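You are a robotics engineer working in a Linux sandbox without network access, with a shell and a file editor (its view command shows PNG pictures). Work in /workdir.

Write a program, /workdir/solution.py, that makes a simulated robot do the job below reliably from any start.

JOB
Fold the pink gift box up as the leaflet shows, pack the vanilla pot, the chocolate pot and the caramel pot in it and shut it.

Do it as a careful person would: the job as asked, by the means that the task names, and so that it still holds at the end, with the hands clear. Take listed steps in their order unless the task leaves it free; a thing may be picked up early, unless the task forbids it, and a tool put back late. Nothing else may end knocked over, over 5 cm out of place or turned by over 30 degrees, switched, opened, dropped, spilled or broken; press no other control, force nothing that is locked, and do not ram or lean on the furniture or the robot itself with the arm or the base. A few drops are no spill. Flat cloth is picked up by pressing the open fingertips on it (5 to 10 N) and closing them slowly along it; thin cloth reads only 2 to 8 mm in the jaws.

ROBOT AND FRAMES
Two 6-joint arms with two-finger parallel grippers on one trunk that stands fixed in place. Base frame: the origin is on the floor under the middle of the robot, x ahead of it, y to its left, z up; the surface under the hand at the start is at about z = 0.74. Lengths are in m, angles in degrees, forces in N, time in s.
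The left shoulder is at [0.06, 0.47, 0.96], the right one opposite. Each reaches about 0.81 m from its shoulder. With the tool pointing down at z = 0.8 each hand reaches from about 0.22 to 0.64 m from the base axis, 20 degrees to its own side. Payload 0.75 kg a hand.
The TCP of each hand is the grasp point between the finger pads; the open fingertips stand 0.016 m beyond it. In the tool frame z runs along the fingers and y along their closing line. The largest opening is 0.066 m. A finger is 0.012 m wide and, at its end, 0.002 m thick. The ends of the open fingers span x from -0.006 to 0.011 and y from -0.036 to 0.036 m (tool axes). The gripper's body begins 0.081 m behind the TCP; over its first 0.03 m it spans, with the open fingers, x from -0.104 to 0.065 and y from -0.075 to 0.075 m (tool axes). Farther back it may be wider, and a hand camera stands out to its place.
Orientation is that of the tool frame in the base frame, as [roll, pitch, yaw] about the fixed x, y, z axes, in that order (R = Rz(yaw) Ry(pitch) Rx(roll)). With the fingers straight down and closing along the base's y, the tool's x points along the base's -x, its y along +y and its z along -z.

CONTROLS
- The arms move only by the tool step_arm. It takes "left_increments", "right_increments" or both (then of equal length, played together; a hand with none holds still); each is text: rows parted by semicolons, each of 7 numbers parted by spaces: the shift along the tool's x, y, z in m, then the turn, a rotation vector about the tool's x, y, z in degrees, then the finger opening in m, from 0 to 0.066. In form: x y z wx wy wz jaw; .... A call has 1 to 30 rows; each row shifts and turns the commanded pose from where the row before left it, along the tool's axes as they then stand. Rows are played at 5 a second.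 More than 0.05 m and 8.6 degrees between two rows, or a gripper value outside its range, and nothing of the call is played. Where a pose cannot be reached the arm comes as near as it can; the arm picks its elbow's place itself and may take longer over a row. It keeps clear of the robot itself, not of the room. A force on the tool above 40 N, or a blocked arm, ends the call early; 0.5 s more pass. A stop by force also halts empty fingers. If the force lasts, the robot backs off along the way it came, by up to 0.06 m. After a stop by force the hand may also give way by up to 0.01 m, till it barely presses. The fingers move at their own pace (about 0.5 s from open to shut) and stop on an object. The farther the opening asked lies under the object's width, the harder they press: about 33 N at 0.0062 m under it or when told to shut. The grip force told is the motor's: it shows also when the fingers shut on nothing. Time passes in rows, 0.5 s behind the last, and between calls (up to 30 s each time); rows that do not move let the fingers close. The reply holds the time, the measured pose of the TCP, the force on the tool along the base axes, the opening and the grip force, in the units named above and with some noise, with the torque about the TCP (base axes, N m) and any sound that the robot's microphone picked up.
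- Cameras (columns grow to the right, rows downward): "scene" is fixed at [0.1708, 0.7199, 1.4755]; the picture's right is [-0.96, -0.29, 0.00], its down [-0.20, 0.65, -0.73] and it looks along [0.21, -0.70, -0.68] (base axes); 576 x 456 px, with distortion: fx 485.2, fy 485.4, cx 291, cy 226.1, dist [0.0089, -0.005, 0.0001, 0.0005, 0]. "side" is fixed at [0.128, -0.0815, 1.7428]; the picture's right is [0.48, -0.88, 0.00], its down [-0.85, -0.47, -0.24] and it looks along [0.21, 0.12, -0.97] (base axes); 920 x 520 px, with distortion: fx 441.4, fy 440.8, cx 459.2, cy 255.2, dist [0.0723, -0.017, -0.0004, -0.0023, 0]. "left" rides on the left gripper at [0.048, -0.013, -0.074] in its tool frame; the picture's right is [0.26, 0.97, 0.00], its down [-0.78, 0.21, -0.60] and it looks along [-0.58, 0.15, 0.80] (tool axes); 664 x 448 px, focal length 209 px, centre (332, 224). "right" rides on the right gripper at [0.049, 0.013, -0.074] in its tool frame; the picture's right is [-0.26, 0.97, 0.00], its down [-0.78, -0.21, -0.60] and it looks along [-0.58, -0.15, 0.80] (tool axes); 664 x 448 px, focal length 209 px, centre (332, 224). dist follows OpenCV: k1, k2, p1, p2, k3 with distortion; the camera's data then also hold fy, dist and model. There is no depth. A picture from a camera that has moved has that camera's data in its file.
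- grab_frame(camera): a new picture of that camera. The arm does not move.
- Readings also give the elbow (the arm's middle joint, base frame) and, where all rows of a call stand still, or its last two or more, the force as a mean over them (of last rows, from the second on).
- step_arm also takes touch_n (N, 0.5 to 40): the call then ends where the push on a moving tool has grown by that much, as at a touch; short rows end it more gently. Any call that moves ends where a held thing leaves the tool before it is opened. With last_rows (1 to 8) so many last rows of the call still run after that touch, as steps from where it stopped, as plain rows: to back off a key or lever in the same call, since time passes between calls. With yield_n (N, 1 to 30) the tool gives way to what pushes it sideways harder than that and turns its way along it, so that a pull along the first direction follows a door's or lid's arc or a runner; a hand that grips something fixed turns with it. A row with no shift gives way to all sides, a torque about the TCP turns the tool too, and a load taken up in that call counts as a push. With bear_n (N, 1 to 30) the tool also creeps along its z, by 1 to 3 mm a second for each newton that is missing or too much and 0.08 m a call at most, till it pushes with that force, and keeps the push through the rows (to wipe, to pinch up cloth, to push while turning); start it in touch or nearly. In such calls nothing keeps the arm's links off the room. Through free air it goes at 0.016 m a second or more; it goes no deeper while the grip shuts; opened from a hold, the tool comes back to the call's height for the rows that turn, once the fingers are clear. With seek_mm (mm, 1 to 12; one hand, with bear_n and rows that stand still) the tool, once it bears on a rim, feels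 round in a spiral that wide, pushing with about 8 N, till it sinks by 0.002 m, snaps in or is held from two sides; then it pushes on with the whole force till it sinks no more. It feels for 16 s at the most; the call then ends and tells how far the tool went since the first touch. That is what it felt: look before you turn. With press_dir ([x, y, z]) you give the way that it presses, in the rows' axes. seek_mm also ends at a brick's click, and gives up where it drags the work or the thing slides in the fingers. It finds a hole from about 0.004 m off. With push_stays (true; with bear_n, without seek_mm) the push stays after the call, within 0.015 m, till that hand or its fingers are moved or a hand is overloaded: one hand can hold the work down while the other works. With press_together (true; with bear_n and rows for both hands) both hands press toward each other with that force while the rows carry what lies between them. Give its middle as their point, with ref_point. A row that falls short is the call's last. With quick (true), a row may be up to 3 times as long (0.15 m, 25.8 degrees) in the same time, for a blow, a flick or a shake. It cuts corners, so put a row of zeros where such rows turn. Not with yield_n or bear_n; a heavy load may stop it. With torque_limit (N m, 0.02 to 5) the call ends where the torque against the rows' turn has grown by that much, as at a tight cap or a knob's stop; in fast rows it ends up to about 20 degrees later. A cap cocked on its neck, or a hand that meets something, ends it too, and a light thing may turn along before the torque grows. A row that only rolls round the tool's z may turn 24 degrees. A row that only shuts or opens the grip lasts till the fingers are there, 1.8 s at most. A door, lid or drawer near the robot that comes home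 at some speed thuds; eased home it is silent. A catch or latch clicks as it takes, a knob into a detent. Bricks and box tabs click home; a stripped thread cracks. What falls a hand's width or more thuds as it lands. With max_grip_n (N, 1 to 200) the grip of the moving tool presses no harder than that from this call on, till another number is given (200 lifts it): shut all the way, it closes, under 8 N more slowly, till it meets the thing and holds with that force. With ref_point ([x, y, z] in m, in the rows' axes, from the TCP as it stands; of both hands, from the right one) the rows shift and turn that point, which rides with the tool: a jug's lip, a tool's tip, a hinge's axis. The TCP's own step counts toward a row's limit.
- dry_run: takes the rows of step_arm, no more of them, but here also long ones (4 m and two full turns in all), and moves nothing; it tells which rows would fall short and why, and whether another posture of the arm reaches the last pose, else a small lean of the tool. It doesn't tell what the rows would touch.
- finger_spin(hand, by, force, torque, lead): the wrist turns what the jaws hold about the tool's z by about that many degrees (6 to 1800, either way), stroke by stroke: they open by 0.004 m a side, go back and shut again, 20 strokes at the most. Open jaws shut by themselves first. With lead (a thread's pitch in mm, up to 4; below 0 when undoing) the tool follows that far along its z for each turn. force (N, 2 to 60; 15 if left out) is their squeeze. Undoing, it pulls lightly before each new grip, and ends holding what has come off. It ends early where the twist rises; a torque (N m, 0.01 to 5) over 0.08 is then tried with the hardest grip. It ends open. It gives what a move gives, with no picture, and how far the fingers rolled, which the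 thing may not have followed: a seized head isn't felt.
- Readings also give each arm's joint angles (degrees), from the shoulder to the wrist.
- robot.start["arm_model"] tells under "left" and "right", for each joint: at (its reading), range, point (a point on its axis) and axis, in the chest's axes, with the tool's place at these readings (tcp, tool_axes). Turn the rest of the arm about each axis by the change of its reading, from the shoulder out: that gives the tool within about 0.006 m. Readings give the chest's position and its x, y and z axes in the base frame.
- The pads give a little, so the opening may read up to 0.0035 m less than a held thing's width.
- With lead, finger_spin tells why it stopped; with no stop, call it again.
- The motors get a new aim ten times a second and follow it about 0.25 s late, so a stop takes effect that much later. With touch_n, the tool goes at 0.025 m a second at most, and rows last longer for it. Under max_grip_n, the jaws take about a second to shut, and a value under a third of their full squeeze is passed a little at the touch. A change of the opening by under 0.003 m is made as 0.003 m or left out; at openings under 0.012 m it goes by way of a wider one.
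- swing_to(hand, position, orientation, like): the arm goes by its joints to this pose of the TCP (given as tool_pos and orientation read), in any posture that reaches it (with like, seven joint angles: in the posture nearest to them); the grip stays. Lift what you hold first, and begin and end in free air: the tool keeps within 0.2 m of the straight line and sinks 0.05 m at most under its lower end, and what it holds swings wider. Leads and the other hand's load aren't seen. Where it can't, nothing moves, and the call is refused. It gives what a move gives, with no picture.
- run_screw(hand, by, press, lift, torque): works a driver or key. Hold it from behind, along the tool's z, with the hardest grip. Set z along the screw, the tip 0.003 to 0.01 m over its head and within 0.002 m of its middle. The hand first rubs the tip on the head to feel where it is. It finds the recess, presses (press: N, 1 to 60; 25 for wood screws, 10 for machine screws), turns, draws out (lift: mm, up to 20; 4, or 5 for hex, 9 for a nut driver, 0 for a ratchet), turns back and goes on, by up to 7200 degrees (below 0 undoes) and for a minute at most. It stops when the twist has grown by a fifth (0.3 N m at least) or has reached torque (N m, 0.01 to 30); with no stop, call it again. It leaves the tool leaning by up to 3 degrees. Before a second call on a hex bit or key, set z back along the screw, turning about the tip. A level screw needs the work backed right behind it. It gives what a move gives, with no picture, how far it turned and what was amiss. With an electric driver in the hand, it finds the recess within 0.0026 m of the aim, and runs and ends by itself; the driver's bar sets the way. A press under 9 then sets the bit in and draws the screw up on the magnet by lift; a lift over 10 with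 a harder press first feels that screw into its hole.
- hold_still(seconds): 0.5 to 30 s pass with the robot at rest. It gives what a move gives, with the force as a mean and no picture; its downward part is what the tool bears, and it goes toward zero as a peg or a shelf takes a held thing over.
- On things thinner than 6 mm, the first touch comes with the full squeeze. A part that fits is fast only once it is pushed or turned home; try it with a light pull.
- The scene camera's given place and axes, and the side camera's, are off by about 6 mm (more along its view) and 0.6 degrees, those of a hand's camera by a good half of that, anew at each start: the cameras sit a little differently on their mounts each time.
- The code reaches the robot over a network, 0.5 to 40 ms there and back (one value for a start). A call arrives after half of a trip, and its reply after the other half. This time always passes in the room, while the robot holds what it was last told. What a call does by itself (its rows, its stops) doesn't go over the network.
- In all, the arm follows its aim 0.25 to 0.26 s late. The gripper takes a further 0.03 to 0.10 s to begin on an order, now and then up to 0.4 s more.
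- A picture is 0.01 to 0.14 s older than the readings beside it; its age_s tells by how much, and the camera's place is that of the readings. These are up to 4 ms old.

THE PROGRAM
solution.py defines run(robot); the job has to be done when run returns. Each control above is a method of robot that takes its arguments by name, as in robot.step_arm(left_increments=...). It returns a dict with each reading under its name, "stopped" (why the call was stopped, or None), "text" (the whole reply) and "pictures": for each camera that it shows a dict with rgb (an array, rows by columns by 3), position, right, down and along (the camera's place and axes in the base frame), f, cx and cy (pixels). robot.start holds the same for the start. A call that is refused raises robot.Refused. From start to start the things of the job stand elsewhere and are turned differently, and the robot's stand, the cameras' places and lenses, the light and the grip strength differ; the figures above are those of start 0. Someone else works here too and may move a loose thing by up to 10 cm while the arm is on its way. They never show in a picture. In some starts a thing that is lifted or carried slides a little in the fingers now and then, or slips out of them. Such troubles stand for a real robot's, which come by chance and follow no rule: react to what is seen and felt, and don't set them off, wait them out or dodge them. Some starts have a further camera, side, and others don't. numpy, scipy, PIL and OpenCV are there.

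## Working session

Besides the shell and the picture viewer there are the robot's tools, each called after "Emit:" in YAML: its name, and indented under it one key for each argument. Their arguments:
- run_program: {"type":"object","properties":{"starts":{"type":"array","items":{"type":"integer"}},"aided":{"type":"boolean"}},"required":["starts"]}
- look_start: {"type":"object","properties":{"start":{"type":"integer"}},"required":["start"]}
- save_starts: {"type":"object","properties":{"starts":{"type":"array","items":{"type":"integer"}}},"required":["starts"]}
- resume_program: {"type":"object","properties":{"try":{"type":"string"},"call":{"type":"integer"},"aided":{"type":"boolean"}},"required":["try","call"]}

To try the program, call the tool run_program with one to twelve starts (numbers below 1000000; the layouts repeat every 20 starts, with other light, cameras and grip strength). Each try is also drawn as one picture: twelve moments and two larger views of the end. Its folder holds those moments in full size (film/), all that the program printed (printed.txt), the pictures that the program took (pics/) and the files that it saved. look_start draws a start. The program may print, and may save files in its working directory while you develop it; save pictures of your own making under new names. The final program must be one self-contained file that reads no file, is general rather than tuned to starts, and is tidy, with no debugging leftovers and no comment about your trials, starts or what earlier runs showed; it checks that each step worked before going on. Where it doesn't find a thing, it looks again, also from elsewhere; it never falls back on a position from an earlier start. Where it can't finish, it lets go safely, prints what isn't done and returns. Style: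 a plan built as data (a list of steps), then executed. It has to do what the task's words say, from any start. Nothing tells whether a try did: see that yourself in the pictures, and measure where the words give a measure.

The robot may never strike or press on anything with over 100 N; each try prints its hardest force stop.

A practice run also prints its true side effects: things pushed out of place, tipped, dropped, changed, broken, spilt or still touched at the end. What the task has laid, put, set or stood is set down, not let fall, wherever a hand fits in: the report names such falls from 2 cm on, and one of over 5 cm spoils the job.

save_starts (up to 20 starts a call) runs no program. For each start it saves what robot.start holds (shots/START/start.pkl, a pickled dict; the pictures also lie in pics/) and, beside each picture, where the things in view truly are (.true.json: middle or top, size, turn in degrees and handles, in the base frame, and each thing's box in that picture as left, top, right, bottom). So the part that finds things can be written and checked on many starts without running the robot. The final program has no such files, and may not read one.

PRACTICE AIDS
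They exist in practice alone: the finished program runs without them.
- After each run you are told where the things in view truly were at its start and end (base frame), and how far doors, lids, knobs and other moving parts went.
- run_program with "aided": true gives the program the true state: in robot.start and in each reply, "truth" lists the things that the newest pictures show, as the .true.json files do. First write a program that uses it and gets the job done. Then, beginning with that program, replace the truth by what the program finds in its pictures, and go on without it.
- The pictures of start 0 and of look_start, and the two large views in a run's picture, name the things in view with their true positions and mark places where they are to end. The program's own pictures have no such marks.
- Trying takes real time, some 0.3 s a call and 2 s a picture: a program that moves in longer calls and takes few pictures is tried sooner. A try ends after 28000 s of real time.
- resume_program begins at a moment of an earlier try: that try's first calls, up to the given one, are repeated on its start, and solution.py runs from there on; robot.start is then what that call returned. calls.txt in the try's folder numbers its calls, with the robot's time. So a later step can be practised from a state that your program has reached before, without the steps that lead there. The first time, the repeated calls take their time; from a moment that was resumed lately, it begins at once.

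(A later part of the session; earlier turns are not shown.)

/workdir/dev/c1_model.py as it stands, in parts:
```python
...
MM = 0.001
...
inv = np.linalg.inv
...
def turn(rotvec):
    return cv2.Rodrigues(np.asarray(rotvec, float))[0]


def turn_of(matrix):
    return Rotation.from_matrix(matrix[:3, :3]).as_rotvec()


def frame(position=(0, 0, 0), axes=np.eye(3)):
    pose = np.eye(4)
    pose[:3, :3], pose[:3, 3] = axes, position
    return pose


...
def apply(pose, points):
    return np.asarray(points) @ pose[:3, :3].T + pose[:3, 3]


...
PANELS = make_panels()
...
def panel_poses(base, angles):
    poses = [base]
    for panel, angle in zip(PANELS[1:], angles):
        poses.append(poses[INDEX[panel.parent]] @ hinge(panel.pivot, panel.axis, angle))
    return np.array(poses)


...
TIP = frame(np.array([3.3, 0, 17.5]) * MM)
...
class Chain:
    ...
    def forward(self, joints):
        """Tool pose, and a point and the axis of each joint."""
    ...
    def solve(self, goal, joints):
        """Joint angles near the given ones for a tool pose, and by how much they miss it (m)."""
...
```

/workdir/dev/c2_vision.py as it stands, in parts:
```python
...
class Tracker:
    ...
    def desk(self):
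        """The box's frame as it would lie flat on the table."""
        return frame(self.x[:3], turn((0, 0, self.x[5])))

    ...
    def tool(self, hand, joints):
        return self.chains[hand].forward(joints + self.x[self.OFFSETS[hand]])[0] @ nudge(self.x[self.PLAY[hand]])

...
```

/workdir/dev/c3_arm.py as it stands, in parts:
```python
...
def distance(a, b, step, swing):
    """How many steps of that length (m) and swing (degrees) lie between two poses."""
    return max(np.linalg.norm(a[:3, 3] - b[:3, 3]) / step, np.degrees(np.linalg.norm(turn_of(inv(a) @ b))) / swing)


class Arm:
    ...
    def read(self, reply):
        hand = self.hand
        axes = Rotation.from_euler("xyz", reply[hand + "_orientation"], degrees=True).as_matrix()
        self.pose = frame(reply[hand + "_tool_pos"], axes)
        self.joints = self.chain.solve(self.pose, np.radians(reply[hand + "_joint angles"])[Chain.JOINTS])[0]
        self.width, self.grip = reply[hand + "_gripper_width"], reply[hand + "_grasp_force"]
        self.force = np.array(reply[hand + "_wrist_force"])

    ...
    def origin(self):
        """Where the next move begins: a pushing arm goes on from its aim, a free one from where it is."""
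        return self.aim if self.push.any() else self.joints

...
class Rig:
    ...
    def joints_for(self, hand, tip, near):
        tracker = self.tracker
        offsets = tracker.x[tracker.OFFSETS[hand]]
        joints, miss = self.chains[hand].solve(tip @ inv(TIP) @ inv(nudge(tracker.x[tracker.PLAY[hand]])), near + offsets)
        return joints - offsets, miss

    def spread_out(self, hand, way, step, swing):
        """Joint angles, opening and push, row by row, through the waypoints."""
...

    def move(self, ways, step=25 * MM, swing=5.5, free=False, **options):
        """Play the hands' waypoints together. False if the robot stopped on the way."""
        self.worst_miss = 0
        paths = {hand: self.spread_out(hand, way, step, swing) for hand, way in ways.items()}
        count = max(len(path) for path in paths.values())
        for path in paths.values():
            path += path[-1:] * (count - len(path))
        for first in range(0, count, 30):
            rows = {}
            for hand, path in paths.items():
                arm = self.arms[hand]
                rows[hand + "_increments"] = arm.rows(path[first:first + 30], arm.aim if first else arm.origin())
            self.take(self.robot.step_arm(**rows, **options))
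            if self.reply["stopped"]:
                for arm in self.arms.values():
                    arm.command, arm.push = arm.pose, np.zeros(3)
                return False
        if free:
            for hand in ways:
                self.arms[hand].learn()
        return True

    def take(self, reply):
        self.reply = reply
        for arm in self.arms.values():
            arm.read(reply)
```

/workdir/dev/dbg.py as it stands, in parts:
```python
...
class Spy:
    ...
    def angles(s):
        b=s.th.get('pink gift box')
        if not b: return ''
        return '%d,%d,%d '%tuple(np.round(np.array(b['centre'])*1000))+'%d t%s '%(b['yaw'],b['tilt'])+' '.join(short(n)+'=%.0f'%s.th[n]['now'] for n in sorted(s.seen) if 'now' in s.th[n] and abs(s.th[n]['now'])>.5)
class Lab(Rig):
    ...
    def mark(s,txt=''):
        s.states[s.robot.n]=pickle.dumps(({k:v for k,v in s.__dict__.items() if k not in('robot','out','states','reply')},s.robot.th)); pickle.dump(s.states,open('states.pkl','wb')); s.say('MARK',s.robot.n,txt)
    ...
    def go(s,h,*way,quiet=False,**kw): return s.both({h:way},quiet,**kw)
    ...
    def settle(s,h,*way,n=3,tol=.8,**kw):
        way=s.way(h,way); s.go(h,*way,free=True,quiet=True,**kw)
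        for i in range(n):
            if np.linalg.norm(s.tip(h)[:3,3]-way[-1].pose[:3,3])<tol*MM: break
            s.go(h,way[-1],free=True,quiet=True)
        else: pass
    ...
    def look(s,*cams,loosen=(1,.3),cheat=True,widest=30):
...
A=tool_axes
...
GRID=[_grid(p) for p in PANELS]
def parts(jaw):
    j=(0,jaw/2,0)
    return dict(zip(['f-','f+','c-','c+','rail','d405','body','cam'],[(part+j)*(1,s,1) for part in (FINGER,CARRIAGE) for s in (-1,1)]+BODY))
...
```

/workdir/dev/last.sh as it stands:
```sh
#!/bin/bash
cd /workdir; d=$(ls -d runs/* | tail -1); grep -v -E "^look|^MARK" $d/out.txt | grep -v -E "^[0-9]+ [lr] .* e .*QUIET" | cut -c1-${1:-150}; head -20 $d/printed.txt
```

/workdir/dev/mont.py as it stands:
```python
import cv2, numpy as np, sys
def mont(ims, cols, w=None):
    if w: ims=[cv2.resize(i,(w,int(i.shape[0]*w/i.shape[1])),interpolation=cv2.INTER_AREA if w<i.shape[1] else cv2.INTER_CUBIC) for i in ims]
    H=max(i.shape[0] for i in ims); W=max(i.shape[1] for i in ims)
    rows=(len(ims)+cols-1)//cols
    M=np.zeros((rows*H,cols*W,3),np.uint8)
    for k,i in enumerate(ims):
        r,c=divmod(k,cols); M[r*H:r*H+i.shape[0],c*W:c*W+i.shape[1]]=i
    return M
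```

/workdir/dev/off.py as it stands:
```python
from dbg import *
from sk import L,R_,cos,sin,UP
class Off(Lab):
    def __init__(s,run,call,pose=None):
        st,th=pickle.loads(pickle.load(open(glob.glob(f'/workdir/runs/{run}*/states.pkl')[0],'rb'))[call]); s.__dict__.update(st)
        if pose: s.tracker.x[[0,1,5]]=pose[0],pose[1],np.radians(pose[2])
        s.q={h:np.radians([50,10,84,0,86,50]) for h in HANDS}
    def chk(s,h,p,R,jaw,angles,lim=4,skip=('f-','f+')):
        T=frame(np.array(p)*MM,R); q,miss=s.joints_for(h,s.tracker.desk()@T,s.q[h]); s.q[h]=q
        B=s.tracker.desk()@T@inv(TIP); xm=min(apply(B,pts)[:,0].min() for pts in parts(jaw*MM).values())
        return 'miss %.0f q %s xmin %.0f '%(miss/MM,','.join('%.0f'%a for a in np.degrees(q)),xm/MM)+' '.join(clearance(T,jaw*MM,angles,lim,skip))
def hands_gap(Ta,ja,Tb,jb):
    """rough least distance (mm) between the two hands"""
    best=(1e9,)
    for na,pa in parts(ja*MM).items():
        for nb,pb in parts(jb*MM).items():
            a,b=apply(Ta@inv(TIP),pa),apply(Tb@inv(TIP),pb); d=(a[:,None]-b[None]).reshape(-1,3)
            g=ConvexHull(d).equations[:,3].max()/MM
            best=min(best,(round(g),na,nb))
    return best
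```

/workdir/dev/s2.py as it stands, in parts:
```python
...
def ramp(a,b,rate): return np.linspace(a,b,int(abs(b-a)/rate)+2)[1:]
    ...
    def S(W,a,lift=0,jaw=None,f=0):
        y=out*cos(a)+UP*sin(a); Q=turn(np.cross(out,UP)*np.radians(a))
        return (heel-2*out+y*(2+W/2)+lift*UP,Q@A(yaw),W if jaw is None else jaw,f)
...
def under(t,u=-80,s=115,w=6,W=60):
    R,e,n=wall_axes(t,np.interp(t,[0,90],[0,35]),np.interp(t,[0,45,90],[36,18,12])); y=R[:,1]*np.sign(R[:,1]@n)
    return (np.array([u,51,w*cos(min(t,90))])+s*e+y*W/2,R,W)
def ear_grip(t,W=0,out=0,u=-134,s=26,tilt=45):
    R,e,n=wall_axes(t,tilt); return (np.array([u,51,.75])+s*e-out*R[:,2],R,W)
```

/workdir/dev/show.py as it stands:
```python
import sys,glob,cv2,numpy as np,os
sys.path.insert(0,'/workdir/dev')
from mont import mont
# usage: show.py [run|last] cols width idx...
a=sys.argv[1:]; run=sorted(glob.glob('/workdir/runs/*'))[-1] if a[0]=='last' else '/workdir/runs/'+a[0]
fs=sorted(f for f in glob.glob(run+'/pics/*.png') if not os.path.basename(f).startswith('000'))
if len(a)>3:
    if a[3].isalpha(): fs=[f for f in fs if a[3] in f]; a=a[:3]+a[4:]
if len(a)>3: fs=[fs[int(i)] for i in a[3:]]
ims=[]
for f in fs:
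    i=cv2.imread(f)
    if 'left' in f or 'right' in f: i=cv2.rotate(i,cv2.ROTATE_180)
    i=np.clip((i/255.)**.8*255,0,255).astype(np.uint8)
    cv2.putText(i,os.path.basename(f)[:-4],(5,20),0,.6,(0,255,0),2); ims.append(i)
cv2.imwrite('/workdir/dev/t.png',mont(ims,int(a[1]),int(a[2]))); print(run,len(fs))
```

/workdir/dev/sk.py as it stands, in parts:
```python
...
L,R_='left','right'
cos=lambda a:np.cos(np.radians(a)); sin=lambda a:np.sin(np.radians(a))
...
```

```bash
cd /workdir; python - <<'EOF'
import re
s=open('dev/c1_model.py').read()
s+='''
    def posture(self, goal):
        """Joint angles for a tool pose, with the elbow up and the wrist unflipped."""
        way = goal[:3, 3] - 0.15 * goal[:3, 2] - self.points[0]
        side = np.sign(self.points[0][1])
        seed = np.r_[-side * np.arctan2(way[1], way[0]), np.radians([25, 100, 0, 55, 0])]
        seed[5] = turn_of(inv(self.forward(seed)[0]) @ goal) @ self.tool[:3, :3].T @ self.axes[5]
        tries = [self.solve(goal, seed + (0, 0, 0, 0, 0, shift)) for shift in (0, -2 * np.pi * np.sign(seed[5]))]
        return min(tries, key=lambda found: found[1])
'''
open('dev/c1_model.py','w').write(s)
s=open('dev/off.py').read()
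s=s.replace("q,miss=s.joints_for(h,s.tracker.desk()@T,s.q[h]); s.q[h]=q","q,miss=s.chains[h].posture(s.tracker.desk()@T@inv(TIP))")
s+='''
def margin(tip,jaw,angles,skip=()):
    P=panel_poses(np.eye(4),np.radians([angles.get(p.name,0) for p in PANELS[1:]])); T=tip@inv(TIP); best=(99,)
    for n,pts in parts(jaw*MM).items():
        E=HULL(n,jaw,pts)
        if n[0]!='f': best=min(best,(apply(T,pts)[:,2].min()/MM,n,'table'))
        for p,g,pose in zip(PANELS,GRID,P):
            if n[0]=='f' and p.name in skip: continue
            best=min(best,((apply(inv(T)@pose,g)@E[:,:3].T+E[:,3]).max(1).min()/MM-.75,n,p.name))
    return best
_h={}
def HULL(n,jaw,pts):
    if (n,jaw) not in _h: _h[n,jaw]=np.unique(ConvexHull(pts).equations.round(6),axis=0)
    return _h[n,jaw]
def reach(b,h,T):
    """IK miss, wrist distance, joint angles"""
    q,miss=b.chains[h].posture(b.tracker.desk()@T@inv(TIP)); return miss/MM,np.degrees(q)
'''
open('dev/off.py','w').write(s)
EOF
cat > dev/t1.py <<'EOF'
from off import *
from s2 import *
import itertools
b=Off('032',133,(.345,.175,-90))
base={'front':76,'left wing':25,'left inner':25,'right inner':25}
res=[]
for u,v,yaw,lu,lv in itertools.product((60,85),(-20,-10,0),(90,120,150,180,-150,-120,-90),(20,30,40),(0,-10,-20)):
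    T=frame(np.array([u,v,1.5])*MM,A(yaw,lu,lv)); m=margin(T,0,{**base,'back':88,'lid':17},('floor',))
    if m[0]>2:
        miss,q=reach(b,R_,T)
        if miss<1 and q[2]>55: res.append((round(m[0]),u,v,yaw,lu,lv,m[1:],q.round()))
for r in sorted(res,key=lambda r:-r[0])[:8]: print(r)
for t,u in ((0,-155),(0,-80),(15,-80),(30,-80),(45,-80),(60,-80),(80,-80),(100,-80)):
    p,R,W=under(t,u); print(t,b.chk(L,p,R,W,{**base,'back':t*.91,'lid':t*.18},lim=8))
EOF
cd dev; python t1.py
```

```text
(7, 60, 0, 180, 20, -20, ('f+', 'right front ear'), array([  68.,   58.,   59.,  -17.,   38., -101.]))
(7, 85, 0, 180, 20, -20, ('f+', 'right front ear'), array([ 67.,  53.,  69., -19.,  33., -99.]))
(6, 85, 0, 180, 30, -20, ('f+', 'right outer'), array([ 65.,  50.,  79., -19.,  16., -98.]))
(4, 60, -10, 180, 40, -10, ('rail', 'right front ear'), array([  62.,   52.,   77.,   43.,   13., -156.]))
(4, 85, -10, 180, 30, -10, ('cam', 'right wing'), array([  62.,   50.,   76.,   12.,   22., -128.]))
(4, 85, -10, 180, 40, -10, ('rail', 'right inner'), array([  61.,   49.,   84.,   58.,   12., -174.]))
(3, 60, -10, 180, 30, -10, ('cam', 'right wing'), array([  64.,   54.,   68.,    9.,   27., -123.]))
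(3, 60, 0, 180, 30, -20, ('rail', 'right front ear'), array([ 66.,  54.,  71., -17.,  20., -99.]))
0 miss 0 q -2,45,95,64,65,135 xmin 404 
0 miss 0 q 7,46,94,69,59,139 xmin 404 f-/lw -4
15 miss 0 q 6,42,100,76,62,120 xmin 384 f-/lw -11 c-/lw 7
30 miss 0 q 5,38,105,79,65,103 xmin 370 f-/L -0 f-/lw -7 c-/lw 5
45 miss 0 q 4,33,110,78,67,87 xmin 360 f-/L -4 f-/lw -5 c-/lw 5
60 miss 0 q 5,26,119,79,63,72 xmin 342 f-/L -4 f-/lw -5
80 miss 0 q 8,17,132,86,54,49 xmin 290 f-/L -3 f-/lw -3
100 miss 0 q 12,13,147,109,50,11 xmin 239 f-/L -2 f-/lw -2
```

```bash
cd /workdir; python - <<'EOF'
s=open('dev/c3_arm.py').read()
old=s[s.index("    def move(self, ways"):s.index("        count = max(len(path) for path in paths.values())")]
new='''    def by_joints(self, hand, way):
        """Like spread_out, but each joint turns evenly: for long ways through free air."""
        arm, path = self.arms[hand], []
        joints = arm.origin()
        for spot in way:
            near = self.chains[hand].posture(spot.pose @ inv(TIP))[0]
            goal, miss = self.joints_for(hand, spot.pose, near)
            self.worst_miss = max(self.worst_miss, miss)
            poses = [arm.chain.forward(q)[0] for q in np.linspace(joints, goal, 9)]
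            count = int(8 * max(distance(a, b, 30 * MM, 6.5) for a, b in zip(poses, poses[1:]))) + 1
            jaw = arm.jaw if spot.jaw is None else spot.jaw
            path += [(q, jaw, np.zeros(3)) for q in np.linspace(joints, goal, count + 1)[1:]]
            joints = goal
        return path

    def move(self, ways, step=25 * MM, swing=5.5, free=False, far=False, **options):
        """Play the hands' waypoints together. False if the robot stopped on the way."""
        self.worst_miss = 0
        paths = {hand: self.by_joints(hand, way) if far else self.spread_out(hand, way, step, swing)
                 for hand, way in ways.items()}
'''
s=s.replace(old,new)
open('dev/c3_arm.py','w').write(s)
EOF
cat >> dev/s2.py <<'EOF'
def lifted(spot,d): return (np.add(spot[0],d if not np.isscalar(d) else (0,0,d)),)+tuple(spot[1:])
def press_on(b,h,at,R,f=14):
    b.go(h,([*at,130],R,0),far=True,free=True,quiet=True)
    b.go(h,([*at,15],R,0),free=True,quiet=True)
    b.go(h,([*at,1.5],R,0),([*at,1,],R,0,f),step=.006)
def raise_back(b):
    b.go(L,lifted(under(0,-170),(0,0,90)),far=True,free=True,quiet=True)
    b.settle(L,lifted(under(0,-165),30),n=1); b.look(L,loosen=(2,1))
    Rh=A(180,22,-18); press_on(b,R_,(75,0),Rh)
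    b.settle(L,under(0,-160))
    b.go(L,under(0,-80),step=.008)
    for t0 in (0,30,60):
        b.go(L,*[under(t) for t in range(t0+5,t0+31,5)])
    b.take(b.robot.hold_still(seconds=8))
    b.go(L,*[under(t) for t in range(85,45,-5)],under(50,-190),lifted(under(50,-210),40))
    b.go(R_,([75,0,1.5],Rh,0),([75,-5,30],Rh,0),([100,-30,130],Rh,0),([280,-30,170],Rh,0))
def overfold_back(b,t0=55,top=132):
    b.go(L,ear_grip(t0,50,70),far=True,free=True,quiet=True); b.look(L,loosen=(2,1))
    b.settle(L,ear_grip(t0,50,30),n=1)
    b.settle(L,ear_grip(t0,50),n=1)
    b.go(L,*[ear_grip(t0,W) for W in (35,20,10,0,0,0)],max_grip_n=200)
    for a,c in ((t0,90),(90,115),(115,top)):
        b.go(L,*[ear_grip(t) for t in ramp(a,c,4)])
    b.take(b.robot.hold_still(seconds=8))
    b.go(L,*[ear_grip(t) for t in ramp(top,88,5)],ear_grip(88,30),ear_grip(85,40,70))
EOF
cat > solution.py <<'EOF'
import sys; sys.path.insert(0,'/workdir/dev')
from s2 import *
def run(robot):
    b=Lab(robot,('032',133))
    raise_back(b); b.mark()
    overfold_back(b,max(50,b.robot.th['back']['now']+5)); b.mark()
    b.look(L,'scene')
EOF
```

```text
(no output)
```

Emit:
resume_program:
  try: "032_start6"
  call: 133
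  aided: true

```text
start 6: the program ran to its end; ended at 383 s after 33 calls; force stops 1, the hardest at 40 N; side effects: none; picture: runs/033_start6/film.png
truly, at the start (base frame, m): pink gift box middle [0.35, 0.163, 0.741], turned -108.0 degrees; vanilla pot middle [0.341, -0.184, 0.771], turned -87.0 degrees; pink gift box inside top [0.354, 0.161, 0.742], turned -108.0 degrees; chocolate pot middle [0.428, -0.161, 0.771], turned -75.0 degrees; caramel pot middle [0.515, -0.138, 0.771], turned -63.0 degrees; pink gift box front wall middle [0.275, 0.187, 0.741], turned to 0.0 degrees (shut 90.0, open 0.0); pink gift box back wall middle [0.425, 0.138, 0.741], turned to -0.0 degrees (shut 90.0, open 0.0); pink gift box right outer wall middle [0.308, 0.035, 0.741], turned to -0.0 degrees (shut 90.0, open 0.0); pink gift box right front ear middle [0.237, 0.068, 0.741], turned to -0.0 degrees (shut 90.0, open 0.0); pink gift box right back ear middle [0.384, 0.019, 0.741], turned to 0.0 degrees (shut 90.0, open 0.0); pink gift box right wall top middle [0.299, 0.007, 0.741], turned to -0.0 degrees (shut 90.0, open 0.0); pot board middle [0.428, -0.161, 0.745], turned -75.0 degrees; pink gift box right inner wall middle [0.289, -0.022, 0.741], turned to -0.0 degrees (shut 90.0, open 0.0); pink gift box lid middle [0.499, 0.113, 0.741], turned to -0.0 degrees (shut 90.0, open 0.0); pink gift box left outer wall middle [0.392, 0.29, 0.741], turned to -0.0 degrees (shut 90.0, open 0.0); pink gift box right lid wing middle [0.463, 0.001, 0.741], turned to 0.0 degrees (shut 90.0, open 0.0)
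truly, at the end (base frame, m): pink gift box middle [0.361, 0.171, 0.741], turned -96.0 degrees; vanilla pot middle [0.341, -0.184, 0.771], turned -87.0 degrees; pink gift box inside top [0.365, 0.171, 0.742], turned -96.0 degrees; chocolate pot middle [0.428, -0.161, 0.771], turned -75.0 degrees; caramel pot middle [0.515, -0.138, 0.771], turned -63.0 degrees; pink gift box left lid wing middle [0.448, 0.28, 0.846], turned to 19.8 degrees (shut 90.0, open 0.0); pink gift box left inner wall middle [0.38, 0.361, 0.753], turned to 23.8 degrees (shut 90.0, open 0.0); pink gift box left back ear middle [0.431, 0.29, 0.766], turned to 1.2 degrees (shut 90.0, open 0.0); pink gift box left wall top middle [0.378, 0.334, 0.742], turned to 0.2 degrees (shut 90.0, open 0.0); pink gift box left outer wall middle [0.374, 0.304, 0.741], turned to 0.7 degrees (shut 90.0, open 0.0); pink gift box left front ear middle [0.315, 0.302, 0.766], turned to -0.0 degrees (shut 90.0, open 0.0); pink gift box right inner wall middle [0.341, -0.019, 0.753], turned to 24.9 degrees (shut 90.0, open 0.0); pink gift box lid middle [0.442, 0.163, 0.842], turned to -0.2 degrees (shut 90.0, open 0.0); pink gift box back wall middle [0.419, 0.165, 0.768], turned to 73.3 degrees (shut 90.0, open 0.0); pink gift box right lid wing middle [0.43, 0.045, 0.844], turned to 0.2 degrees (shut 90.0, open 0.0); pink gift box right wall top middle [0.344, 0.008, 0.741], turned to 0.3 degrees (shut 90.0, open 0.0)
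truly, parts that move: pink gift box front wall turns from 90 (shut) to 0 (open) degrees: 0 at the start, 0 to 125.8 on the way, 73.2 at the end; pink gift box back wall turns from 90 (shut) to 0 (open) degrees: -0 at the start, -0.2 to 130.7 on the way, 73.3 at the end; pink gift box right outer wall turns from 90 (shut) to 0 (open) degrees: -0 at the start, -0.2 to 0.7 on the way, 0 at the end; pink gift box right front ear turns from 90 (shut) to 0 (open) degrees: -0 at the start, -0 to -0 on the way, 0 at the end; pink gift box right back ear turns from 90 (shut) to 0 (open) degrees: 0 at the start, 0 to 0.5 on the way, 0.4 at the end; pink gift box right wall top turns from 90 (shut) to 0 (open) degrees: -0 at the start, -2.2 to 8.8 on the way, 0.3 at the end; pink gift box right inner wall turns from 90 (shut) to 0 (open) degrees: -0 at the start, -0.9 to 54 on the way, 24.9 at the end; pink gift box lid turns from 90 (shut) to 0 (open) degrees: -0 at the start, -0.2 to 6.6 on the way, -0.2 at the end
```

```bash
/workdir/dev/last.sh 150; grep MARK $(ls -d /workdir/runs/* | tail -1)/out.txt | tr '\n' ' '
```

```text
141 r 75,0,1 e 0.6,1.0,-0.6 F 7,-3,21 j0.0/22 | 357,171,741 -93 t0 F=73 lw=18 ri=25
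146 l -62,166,30 e -6.2,4.8,1.8 F -2,-3,-1 j59.2/1 | 358,171,741 -94 t0 B=7 F=73 lw=33 L=3 ri=25
147 l -68,137,86 e -1.2,-0.0,-2.3 F -0,8,-7 j59.2/2 | 358,171,741 -94 t0 B=32 F=73 lw=22 L=7 ri=25
148 l -71,84,117 e -0.3,0.9,-0.2 F -0,7,-5 j59.2/1 | 358,171,741 -94 t0 B=61 F=73 lw=20 L=7 ri=25
149 l -72,22,115 e 0.2,2.7,0.1 F 1,7,-4 j59.2/0 | 358,171,741 -94 t0 B=90 F=73 lw=20 L=7
151 l -201,103,150 e 0.7,-3.4,-1.0 F 1,-0,-5 j58.8/0 | 358,171,741 -94 t0 B=46 F=73 lw=20 L=1 ri=25
152 r 280,-30,170 e -1.8,-1.8,0.9 F -7,3,-0 j0.0/22 | 359,172,741 -94 t0 li=26 lt=1 lw=20 ri=25
159 l -134,67,21 e 0.2,0.5,0.9 F -1,1,1 j1.0/28 | 361,171,741 -94 t0 B=51 F=73 li=26 lt=1 lw=20 ri=25
160 l -134,51,27 e 2.9,1.6,2.1 F 0,7,-5 j1.0/28 | 360,169,743 -94 t1 B=89 F=73 lbe=1 li=26 lo=1 lt=1 lw=20 ri=25
161 l -134,40,24 e 2.8,4.8,3.3 F -0,1,3 j1.0/28 | 363,169,744 -95 t1 B=114 F=73 lbe=1 li=26 lo=1 lt=1 lw=20 ri=25
162 l -134,34,20 e 3.2,7.5,4.6 F -1,2,3 j1.0/28 | 365,168,745 -95 t2 B=130 F=73 lbe=1 li=24 lw=20 ri=25
164 l -183,58,76 e -0.1,-1.0,1.3 F 1,-1,-5 j39.8/0 | 361,171,741 -96 t0 B=73 lbe=1 li=24 lo=1 lw=20 ri=25
MARK 152  MARK 164  
```

```bash
cd /workdir; python dev/show.py last 2 640 -2 -1
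```

```text
/workdir/runs/033_start6 2
```

View /workdir/dev/t.png

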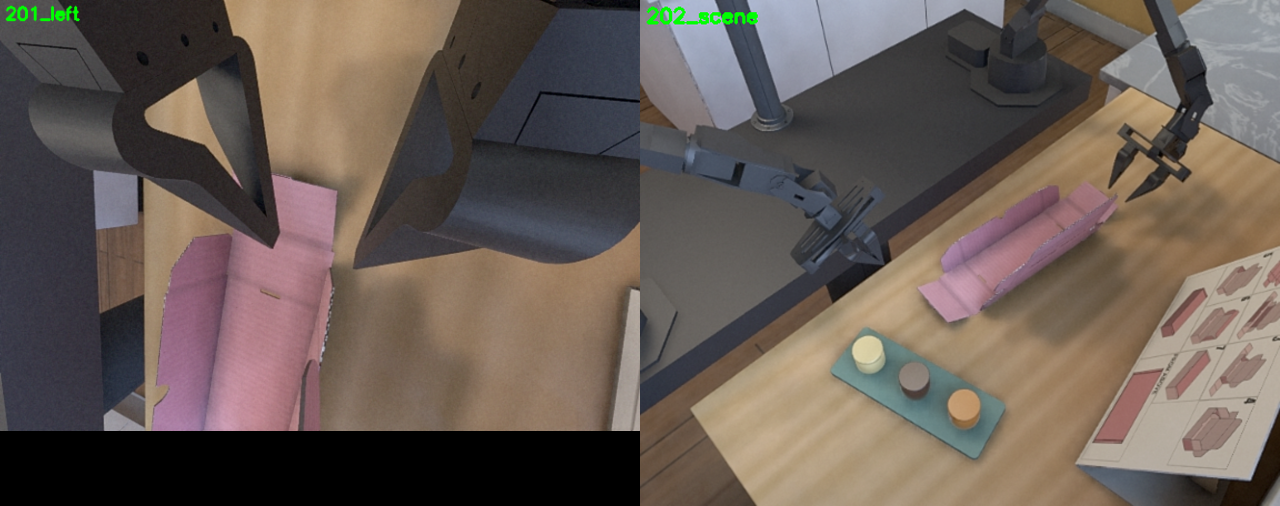

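```bash
cd /workdir; cat >> dev/s2.py <<'EOF'
SIDE={L:-1,R_:1}
def ear_push(h,wall,t,phi,r=37,s=24,behind=0):
    k=SIDE[h]; m=1 if wall=='back' else -1
    e=np.array([0,m*cos(t),sin(t)]); n=np.array([0,-m*sin(t),cos(t)])
    p=np.array([k*103.5,m*51,.75])+s*e+r*(k*X*cos(phi)+n*sin(phi))-behind*n
    if wall=='back': R=A(-k*np.interp(phi,[0,150],[85,70]),k*np.interp(phi,[-20,30,90,150],[42,38,22,12]),np.interp(phi,[-20,0,60,150],[14,10,-15,-22]))
    else: R=A(-k*60,k*np.interp(phi,[0,150],[20,14]),-6)
    return (p,R,0)
def tips2(h,inner,outer,v=-10,lv=-27,jaw=None):
    """inner, outer: (o,w) of the two fingertips"""
    k=SIDE[h]; a,c=np.array(inner,float),np.array(outer,float); d=c-a; W=np.linalg.norm(d); lean=np.degrees(np.arctan2(-d[1],d[0])); m=(a+c)/2
    return (np.array([k*m[0],v,m[1]]),turn((0,k*np.radians(lean),0))@A(0,0,lv),min(W,66) if jaw is None else jaw)
def end_pose(h,o,w,W,lean,v=-10,lv=-27,jaw=None):
    """o,w: inner fingertip"""
    return tips2(h,(o,w),(o+max(W,.01)*cos(lean),w-max(W,.01)*sin(lean)),v,lv,jaw)
EOF
cat > dev/t1.py <<'EOF'
from off import *
from s2 import *
b=Off('033',164,(.35,.175,-90))
base={'front':74,'back':74,'left wing':20,'left inner':25,'right inner':25}
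for h in HANDS:
    o=[x for x in HANDS if x!=h][0]; k=SIDE[o]; H=frame(np.array([k*75,0,1.5])*MM,A(180,k*22,-18)); print('holder',reach(b,o,H),margin(H,0,base,('floor',)))
    for wall in ('back','front'):
        for phi in (-20,0,30,60,90,120,150):
            p,R,W=ear_push(h,wall,74,phi); T=frame(p*MM,R); n=f'{h} {wall} ear'
            m=margin(T,0,{**base,n:max(0,phi+12),**({h+' back ear':90} if wall=='front' else {})},(n,)); miss,q=reach(b,h,T)
            print(h[0],wall,phi,'miss %.0f'%miss,q.round(),'%.0f %s %s'%m,hands_gap(T,0,H,0))
EOF
cd dev; python t1.py
```

```text
holder (np.float64(0.005724793257955686), array([  65.7,   54.8,   65.8,  -13.3,   32.5, -104.8])) (np.float64(9.700414059482), 'f+', 'right front ear')
l back -20 miss 0 [  1.  39. 106.  49.  62.  52.] 5 cam left wing (199, 'cam', 'rail')
l back 0 miss 0 [  2.  34. 112.  51.  57.  49.] 3 cam left wing (196, 'cam', 'rail')
l back 30 miss 0 [  4.  26. 127.  65.  43.  31.] 10 cam left wing (180, 'cam', 'rail')
l back 60 miss 0 [ 13.  18. 138.  88.  25.  10.] 13 rail left wing (144, 'cam', 'rail')
l back 90 miss 0 [ 23.  16. 138.  83.  13.  19.] 9 rail left wing (112, 'cam', 'rail')
l back 120 miss 0 [ 30.  16. 135.  57.   5.  47.] 7 rail left wing (86, 'cam', 'rail')
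l back 150 miss 0 [ 35.  19. 130. -26.   6. 130.] 7 rail left wing (69, 'cam', 'rail')
l front -20 miss 0 [ 22.  10. 150.  68.  18.  16.] 18 f+ left outer (140, 'cam', 'rail')
l front 0 miss 0 [ 20.  11. 147.  62.  19.  21.] 18 f- left outer (143, 'cam', 'rail')
l front 30 miss 0 [ 21.  11. 143.  50.  20.  34.] 20 f- left outer (137, 'cam', 'rail')
l front 60 miss 0 [ 23.  12. 139.  42.  21.  45.] 17 rail left wing (123, 'cam', 'rail')
l front 90 miss 0 [ 27.  13. 136.  35.  21.  56.] 19 f+ left back ear (103, 'cam', 'rail')
l front 120 miss 0 [ 32.  14. 135.  29.  20.  65.] 15 f+ front (84, 'cam', 'rail')
l front 150 miss 0 [ 36.  14. 135.  24.  19.  74.] 4 f+ front (68, 'cam', 'rail')
holder (np.float64(0.0014970076662545984), array([ 32.3,  21.9, 139.6, 135.2,  12.3,  78.5])) (np.float64(9.335414130428024), 'f-', 'left front ear')
r back -20 miss 0 [41. 58. 63. 54. 53. 95.] 2 cam right wing (199, 'cam', 'rail')
r back 0 miss 0 [43. 54. 70. 53. 47. 94.] -1 cam right wing (196, 'cam', 'rail')
r back 30 miss 0 [49. 46. 82. 50. 29. 91.] 17 c+ right wing (180, 'cam', 'rail')
r back 60 miss 0 [ 57.  44.  83.  10.  20. 128.] 20 rail right wing (144, 'cam', 'rail')
r back 90 miss 0 [ 61.  48.  72.  -8.  32. 143.] 17 rail right wing (112, 'cam', 'rail')
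r back 120 miss 0 [ 64.  54.  60. -14.  43. 145.] 13 rail right wing (86, 'cam', 'rail')
r back 150 miss 0 [ 65.  63.  43. -18.  55. 142.] 8 rail right wing (69, 'cam', 'rail')
r front -20 miss 0 [ 65.  40.  88.   6.  31. 121.] 18 f- right outer (140, 'cam', 'rail')
r front 0 miss 0 [ 64.  40.  87.   7.  32. 119.] 18 f+ right outer (143, 'cam', 'rail')
r front 30 miss 0 [ 62.  42.  82.   6.  36. 118.] 20 f+ right outer (137, 'cam', 'rail')
r front 60 miss 0 [ 62.  45.  75.   4.  42. 119.] 23 f+ right outer (123, 'cam', 'rail')
r front 90 miss 0 [ 63.  49.  66.   3.  47. 121.] 19 f- right back ear (103, 'cam', 'rail')
r front 120 miss 0 [ 64.  54.  58.   2.  52. 123.] 14 f- front (84, 'cam', 'rail')
r front 150 miss 0 [ 66.  57.  53.   0.  56. 126.] 4 f- front (68, 'cam', 'rail')
```

```bash
cd /workdir; cat >> dev/s2.py <<'EOF'
def ear_push(h,wall,t,phi,r=38,s=24):
    k=SIDE[h]; m=1 if wall=='back' else -1
    e=np.array([0,m*cos(t),sin(t)]); n=np.array([0,-m*sin(t),cos(t)])
    r=np.interp(phi,[0,50],[r+3,r])
    p=np.array([k*103.5,m*51,.75])+s*e+r*(k*X*cos(phi)+n*sin(phi))
    W=np.interp(phi,[10,70,100,115],[60 if m>0 else 40,25,20,0])
    R=A(-k*np.interp(phi,[0,150],[88,70]),k*np.interp(phi,[20,150],[28,32]) if m>0 else k*np.interp(phi,[20,150],[24,20]),np.interp(phi,[0,60],[-4,-10]) if m>0 else -4)
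    y=R[:,1]*np.sign(R[:,1]@n)
    return (p+y*W/2,R,W)
def holder(h): k=SIDE[h]; return (k*45,0),A(-k*70,k*(22 if h==R_ else 12),-10 if h==R_ else -4)
END_PATH=[(200,6,0,28,-8),(170,7,0,28,-12),(161,14,0,29,-15),(152,26,0,30,-18),(140,38,0,30,-20),(124,49,4,30,-22),(110,61,20,31,-24),(95,67,34,32,-25),(78,68,38,32,-26),(72,55,38,15,-27),(73,40,36,2,-27),(82,24,27,0,-27),(90,16,18,0,-27)]
def end_spot(h,o,w,W,lean,lv,jaw=None): return end_pose(h,o,w,W,lean,np.interp(w,[16,60],[-6,-12]),lv,jaw)
EOF
cat > dev/t1.py <<'EOF'
from off import *
from s2 import *
b=Off('033',164,(.35,.175,-90))
base={'front':74,'back':74,'left wing':20,'left inner':25,'right inner':53}
def low(T,W):
    P=np.vstack([np.linspace(p[:,None],p[None],6).reshape(-1,3) for p in parts(W*MM).values()]); P=apply(T@inv(TIP),P)/MM; P=P[P[:,0]>255]
    return 'pots %.0f'%P[:,2].min() if len(P) else ''
for h in HANDS:
    o=[x for x in HANDS if x!=h][0]; at,R=holder(o); H=frame(np.array([*at,1.5])*MM,R); print('holder',reach(b,o,H),margin(H,0,{**base,**{f'{a} {c} ear':90 for a in HANDS for c in('front','back')}},('floor',)))
    for wall in ('back','front'):
        for phi in (-15,20,60,100,130,155):
            p,R,W=ear_push(h,wall,74,phi); T=frame(p*MM,R); n=f'{h} {wall} ear'
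            m=margin(T,W,{**base,n:max(0,phi+8),**({h+' back ear':90} if wall=='front' else {})},(n,)); miss,q=reach(b,h,T)
            print(h[0],wall[0],phi,'miss %.0f'%miss,q.round()[2:],'%.0f %s %s'%m,hands_gap(T,W,H,0)[0],low(T,W))
    for P in END_PATH[::2]:
        p,R,W=end_spot(h,*P); T=frame(p*MM,R); t=74 if P[0]>75 and P[1]>30 or P[0]>100 else 88
        m=margin(T,W,{**base,'front':t,'back':t,h+' outer':90,h+' top':90,h+' inner':90,**{f'{a} {c} ear':90 for a in HANDS for c in('front','back')}},[h+x for x in(' outer',' top',' inner')]); miss,q=reach(b,h,T)
        print(h[0],P[:2],'miss %.0f'%miss,q.round()[2:],'%.0f %s %s'%m,hands_gap(T,W,H,0)[0],low(T,W))
EOF
cd dev; python t1.py
```

```text
holder (np.float64(0.00016745430665181563), array([ 63.7,  62.9,  47.5,   1.1,  45.4, 133.1])) (np.float64(0.4109501127180675), 'f-', 'right front ear')
l b -15 miss 0 [128.  56.  33.  47.] 7 cam left wing 138 
l b 20 miss 0 [134.  63.  30.  39.] 9 f- left wing 139 
l b 60 miss 0 [138.  76.  27.  23.] 8 rail left wing 126 
l b 100 miss 0 [136.  79.  26.  20.] 1 rail left wing 105 
l b 130 miss 0 [131.  77.  26.  21.] -13 rail left wing 89 
l b 155 miss 0 [128.  77.  27.  20.] -12 rail left wing 81 
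l f -15 miss 0 [145.  65.  24.  42.] 16 f+ left outer 133 
l f 20 miss 0 [141.  58.  27.  47.] 21 f+ left outer 132 
l f 60 miss 0 [137.  51.  27.  53.] 11 f- left back ear 113 
l f 100 miss 0 [134.  46.  25.  58.] 5 rail left wing 86 
l f 130 miss 0 [136.  47.  22.  59.] 16 f+ front 68 
l f 155 miss 0 [137.  47.  20.  59.] 4 f+ front 63 
l (200, 6) miss 0 [141.  71.  30. -66.] 44 rail left wing 189 
l (161, 14) miss 0 [146. 100.  26. -84.] 37 f+ floor 157 
l (140, 38) miss 0 [149. 114.  24. -91.] 24 f+ left front ear 148 
l (110, 61) miss 0 [151. 129.  22. -98.] 7 f- left front ear 125 
l (78, 68) miss 0 [ 151.  144.   22. -107.] 3 f+ left front ear 93 
l (73, 40) miss 0 [138. -67.  20. 109.] 4 f+ left front ear 47 
l (90, 16) miss 0 [138. -78.  20. 120.] 3 f+ left front ear 42 
holder (np.float64(1.9504534270601957e-05), array([ 36.1,  25.2, 122.4,  18.9,  23.2,  89.2])) (np.float64(3.681013434165979), 'rail', 'lid')
r b -15 miss 0 [ 78.  26.  33. 120.] 9 f- right inner 127 pots 57
r b 20 miss 0 [ 83.  24.  28. 121.] 11 f- right inner 127 pots 62
r b 60 miss 0 [ 83.  18.  24. 123.] 17 f- right outer 112 pots 63
r b 100 miss 0 [ 77.  17.  26. 121.] 10 rail right wing 88 pots 82
r b 130 miss 0 [ 68.  16.  29. 118.] -4 rail right wing 72 
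r b 155 miss 0 [ 62.  17.  31. 115.] -12 rail right wing 65 
r f -15 miss 0 [ 90.  17.  28. 136.] 16 f- right outer 122 pots 71
r f 20 miss 0 [ 85.  17.  31. 132.] 21 f- right outer 118 pots 78
r f 60 miss 0 [ 76.  13.  38. 131.] 11 f+ right back ear 96 pots 86
r f 100 miss 0 [ 66.  10.  43. 130.] 7 f+ right back ear 66 
r f 130 miss 0 [ 63.   8.  45. 131.] 16 f- front 55 
r f 155 miss 0 [ 60.   7.  47. 131.] 3 f- front 50 
r (200, 6) miss 0 [101.  35.  17.  24.] 53 c- table 180 pots 53
r (161, 14) miss 0 [96.  6. 12. 57.] 37 f- floor 146 pots 55
r (140, 38) miss 0 [ 94. -22.  13.  88.] 24 f- right front ear 133 pots 88
r (110, 61) miss 0 [ 91. -38.  17. 105.] 7 f+ right front ear 109 
r (78, 68) miss 0 [ 85. -42.  19. 111.] 3 f- right front ear 77 
r (73, 40) miss 0 [ 46. -27.  65.  82.] 4 f- right front ear 33 
r (90, 16) miss 0 [ 46. -28.  65.  82.] 3 f- right front ear 29 
```

```bash
cd /workdir; cat >> dev/s2.py <<'EOF'
def ear_push(h,wall,t,phi,r=38,s=24):
    k=SIDE[h]; m=1 if wall=='back' else -1
    e=np.array([0,m*cos(t),sin(t)]); n=np.array([0,-m*sin(t),cos(t)])
    r=np.interp(phi,[0,50],[r+3,r])
    p=np.array([k*103.5,m*51,.75])+s*e+r*(k*X*cos(phi)+n*sin(phi))
    W=np.interp(phi,[10,70,100,115],[60 if m>0 else 40,25,20,0])
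    R=A(-k*np.interp(phi,[0,150],[88,75]),k*np.interp(phi,[20,150],[28,34]) if m>0 else k*np.interp(phi,[20,150],[24,20]),np.interp(phi,[0,60,130],[-4,-12,-25]) if m>0 else -4)
    y=R[:,1]*np.sign(R[:,1]@n)
    return (p+y*W/2,R,W)
END_PATH=[(200,6,0,28),(170,7,0,28),(161,14,0,29),(152,26,0,30),(140,38,0,30),(124,49,4,30),(110,61,20,31),(95,67,34,32),(78,68,38,32),(72,55,38,15),(73,40,36,2),(82,24,27,0),(90,16,18,0)]
def end_spot(h,o,w,W,lean,jaw=None):
    k=SIDE[h]; tw=np.interp(lean,[0,30],[0,45]) if h==L else 0; lv=np.interp(lean,[0,30],[-9,-2]) if h==L else np.interp(o,[75,150],[-22,-4]) if lean>5 else -22
    p=np.array([k*(o+W/2*cos(lean)),-12,w-W/2*sin(lean)])
    return (p,turn((0,k*np.radians(lean),0))@A(180+tw,0,lv),W/cos(tw) if jaw is None else jaw)
def fold_ear(b,h,wall,look=True):
    t=b.robot.th[wall]['now']; S=lambda phi:ear_push(h,wall,t,phi); k=SIDE[h]; p,R,W=S(-14)
    b.go(h,(p-60*R[:,2],R,W),far=True,free=True,quiet=True)
    if look: b.look(h,loosen=(2,1))
    b.settle(h,(p-30*R[:,2],R,W),n=0); b.settle(h,S(-14),n=1)
    b.go(h,*[S(a) for a in ramp(-14,80,8)]); b.go(h,*[S(a) for a in ramp(80,152,8)])
    b.take(b.robot.hold_still(seconds=6))
    p,R,W=S(95); b.go(h,*[S(a)[:2] for a in ramp(152,95,10)],(p-45*R[:,2],R),(p-70*R[:,2]+(k*50,-20,10),R))
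def close_end(b,h):
    p,R,W=end_spot(h,228,6,0,28)
    b.go(h,(p+(0,0,110),R,0),far=True,free=True,quiet=True); b.look(h,loosen=(2,1))
    b.settle(h,(p+(0,0,15),R,0),n=0); b.settle(h,(p,R,0),n=1)
    for P in END_PATH: b.go(h,end_spot(h,*P),step=.006,swing=4)
    b.mark()
    b.go(h,end_spot(h,95,14,13,0),end_spot(h,100,14,6,0,0),end_spot(h,100,14,6,0,0),end_spot(h,100,14,6,0,0))
    b.go(h,end_spot(h,100,14,6,0,24),end_spot(h,100,110,6,0,24))
EOF
cat > dev/t1.py <<'EOF'
from off import *
from s2 import *
b=Off('033',164,(.355,.172,-93))
base={'front':74,'back':74,'left wing':20,'left inner':25,'right inner':53}
for h in HANDS:
    H=frame(np.array([-SIDE[h]*(65 if h==L else 45),0,1.5])*MM,A(-70,22,-10) if h==L else A(70,-12,-4))
    for phi in (100,130,155):
        wall='back'; p,R,W=ear_push(h,wall,74,phi); T=frame(p*MM,R); n=f'{h} {wall} ear'
        m=margin(T,W,{**base,n:max(0,phi+8)},(n,)); miss,q=reach(b,h,T)
        print(h[0],wall[0],phi,'miss %.0f'%miss,q.round()[2:],'%.0f %s %s'%m,hands_gap(T,W,H,0)[0])
    for P in [END_PATH[i] for i in (0,3,6,8,9,10,12)]:
        p,R,W=end_spot(h,*P); T=frame(p*MM,R); t=74 if P[0]>75 and P[1]>30 or P[0]>100 else 88
        m=margin(T,W,{**base,'front':t,'back':t,h+' outer':90,h+' top':90,h+' inner':90},[h+x for x in(' outer',' top',' inner')]); miss,q=reach(b,h,T)
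        print(h[0],P[:2],'miss %.0f'%miss,q.round()[2:],'%.0f %s %s'%m,hands_gap(T,W,H,0))
EOF
cd dev; python t1.py
```

```text
l b 100 miss 0 [139. 107.  26.  -8.] 14 rail left wing 122
l b 130 miss 0 [138. 125.  27. -26.] 6 rail left wing 105
l b 155 miss 0 [135. 124.  27. -26.] -4 rail left wing 94
l (200, 6) miss 0 [134.  55.  35. 170.] 47 rail left wing (187, 'rail', 'cam')
l (152, 26) miss 17 [ 134.   57.   36. -175.] 22 rail left wing (166, 'rail', 'cam')
l (110, 61) miss 0 [ 133.   55.   38. -170.] 22 rail left wing (132, 'f+', 'cam')
l (78, 68) miss 0 [ 132.   57.   37. -168.] 17 f- left front ear (101, 'f+', 'cam')
l (72, 55) miss 0 [ 130.   24.   27. -151.] 2 cam left wing (85, 'rail', 'cam')
l (73, 40) miss 0 [ 127.   -7.   29. -136.] 7 cam left wing (64, 'rail', 'cam')
l (90, 16) miss 0 [ 128.  -12.   26. -135.] 5 cam left wing (59, 'rail', 'cam')
r b 100 miss 0 [ 83. -16.  15. 158.] 17 f- floor 89
r b 130 miss 0 [ 79. -36.  15. 174.] 16 rail right wing 72
r b 155 miss 0 [ 74. -31.  15. 167.] 5 rail right wing 62
r (200, 6) miss 0 [ 102.   38.   18. -156.] 41 f+ right front ear (180, 'rail', 'cam')
r (152, 26) miss 0 [  93.   30.   22. -145.] 32 cam right wing (141, 'rail', 'cam')
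r (110, 61) miss 0 [  89.   -1.   19. -109.] 36 f+ right front ear (109, 'f-', 'cam')
r (78, 68) miss 0 [ 85. -31.  20. -78.] 25 f+ right front ear (77, 'f-', 'cam')
r (72, 55) miss 0 [ 65. -23.  47. -92.] 16 f+ right front ear (62, 'f-', 'cam')
r (73, 40) miss 0 [ 43. -22.  69. -99.] 13 f+ front (31, 'rail', 'cam')
r (90, 16) miss 0 [ 44. -23.  68. -99.] -3 f- front (31, 'rail', 'cam')
```

```bash
cd /workdir; sed -i 's/tw=np.interp(lean,\[0,30\],\[0,45\]) if h==L else 0/tw=np.interp(lean,[0,30],[0,np.interp(o,[100,170],[48,70])]) if h==L else 0/; s/np.interp(phi,\[0,150\],\[88,75\])/np.interp(phi,[0,150],[88,75 if h==L else 62])/' dev/s2.py
cat > solution.py <<'EOF'
import sys; sys.path.insert(0,'/workdir/dev')
from s2 import *
def run(robot):
    b=Lab(robot,('033',164))
    b.go(L,([-230,-10,150],A(80,-25,0),60),far=True,free=True,quiet=True); b.look(L,loosen=(2,1))
    press_on(b,R_,(65,0),A(-70,22,-10))
    fold_ear(b,L,'back'); fold_ear(b,L,'front'); b.mark()
    close_end(b,L); b.mark()
    b.look(L,'scene')
EOF
```

```text
(no output)
```

Emit:
resume_program:
  try: "033_start6"
  call: 164
  aided: true

```text
start 6: the program ran to its end; ended at 471 s after 46 calls; force stops 1, the hardest at 40 N; side effects: gift box is still touched; picture: runs/034_start6/film.png
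truly, at the start (base frame, m): pink gift box middle [0.35, 0.163, 0.741], turned -108.0 degrees; vanilla pot middle [0.341, -0.184, 0.771], turned -87.0 degrees; pink gift box inside top [0.354, 0.161, 0.742], turned -108.0 degrees; chocolate pot middle [0.428, -0.161, 0.771], turned -75.0 degrees; caramel pot middle [0.515, -0.138, 0.771], turned -63.0 degrees; pink gift box front wall middle [0.275, 0.187, 0.741], turned to 0.0 degrees (shut 90.0, open 0.0); pink gift box back wall middle [0.425, 0.138, 0.741], turned to -0.0 degrees (shut 90.0, open 0.0); pink gift box right outer wall middle [0.308, 0.035, 0.741], turned to -0.0 degrees (shut 90.0, open 0.0); pink gift box right front ear middle [0.237, 0.068, 0.741], turned to -0.0 degrees (shut 90.0, open 0.0); pink gift box right back ear middle [0.384, 0.019, 0.741], turned to 0.0 degrees (shut 90.0, open 0.0); pink gift box right wall top middle [0.299, 0.007, 0.741], turned to -0.0 degrees (shut 90.0, open 0.0); pot board middle [0.428, -0.161, 0.745], turned -75.0 degrees; pink gift box right inner wall middle [0.289, -0.022, 0.741], turned to -0.0 degrees (shut 90.0, open 0.0); pink gift box lid middle [0.499, 0.113, 0.741], turned to -0.0 degrees (shut 90.0, open 0.0); pink gift box left outer wall middle [0.392, 0.29, 0.741], turned to -0.0 degrees (shut 90.0, open 0.0); pink gift box right lid wing middle [0.463, 0.001, 0.741], turned to 0.0 degrees (shut 90.0, open 0.0)
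truly, at the end (base frame, m): pink gift box middle [0.361, 0.103, 0.741], turned -93.0 degrees; vanilla pot middle [0.341, -0.184, 0.771], turned -87.0 degrees; pink gift box inside top [0.365, 0.103, 0.742], turned -93.0 degrees; chocolate pot middle [0.428, -0.161, 0.771], turned -75.0 degrees; caramel pot middle [0.515, -0.138, 0.771], turned -63.0 degrees; pink gift box front wall middle [0.297, 0.106, 0.765], turned to 60.2 degrees (shut 90.0, open 0.0); pink gift box back wall middle [0.425, 0.1, 0.766], turned to 62.5 degrees (shut 90.0, open 0.0); pink gift box left inner wall middle [0.37, 0.273, 0.797], turned to 31.2 degrees (shut 90.0, open 0.0); pink gift box left wall top middle [0.369, 0.259, 0.771], turned to 1.3 degrees (shut 90.0, open 0.0); pink gift box left front ear middle [0.322, 0.21, 0.775], turned to 85.8 degrees (shut 90.0, open 0.0); pink gift box left back ear middle [0.41, 0.204, 0.775], turned to 90.5 degrees (shut 90.0, open 0.0); pink gift box left outer wall middle [0.368, 0.233, 0.756], turned to 31.1 degrees (shut 90.0, open 0.0); pink gift box left lid wing middle [0.462, 0.215, 0.839], turned to 19.6 degrees (shut 90.0, open 0.0); pink gift box right outer wall middle [0.355, -0.031, 0.741], turned to 0.0 degrees (shut 90.0, open 0.0); pink gift box lid middle [0.461, 0.098, 0.835], turned to -0.3 degrees (shut 90.0, open 0.0); pink gift box right front ear middle [0.291, -0.019, 0.764], turned to 0.0 degrees (shut 90.0, open 0.0)
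truly, parts that move: pink gift box front wall turns from 90 (shut) to 0 (open) degrees: 0 at the start, 0 to 74.2 on the way, 60.2 at the end; pink gift box back wall turns from 90 (shut) to 0 (open) degrees: -0 at the start, -0 to 130.7 on the way, 62.5 at the end; pink gift box right outer wall turns from 90 (shut) to 0 (open) degrees: -0 at the start, -0 to 0.1 on the way, 0 at the end; pink gift box right front ear turns from 90 (shut) to 0 (open) degrees: -0 at the start, -0 to -0 on the way, 0 at the end; pink gift box right back ear turns from 90 (shut) to 0 (open) degrees: 0 at the start, 0 to 0.4 on the way, 0.3 at the end; pink gift box right wall top turns from 90 (shut) to 0 (open) degrees: -0 at the start, -0 to 0.3 on the way, 0.3 at the end; pink gift box right inner wall turns from 90 (shut) to 0 (open) degrees: -0 at the start, -0 to 25.1 on the way, 24.9 at the end; pink gift box lid turns from 90 (shut) to 0 (open) degrees: -0 at the start, -0.3 to 6.6 on the way, -0.3 at the end
```

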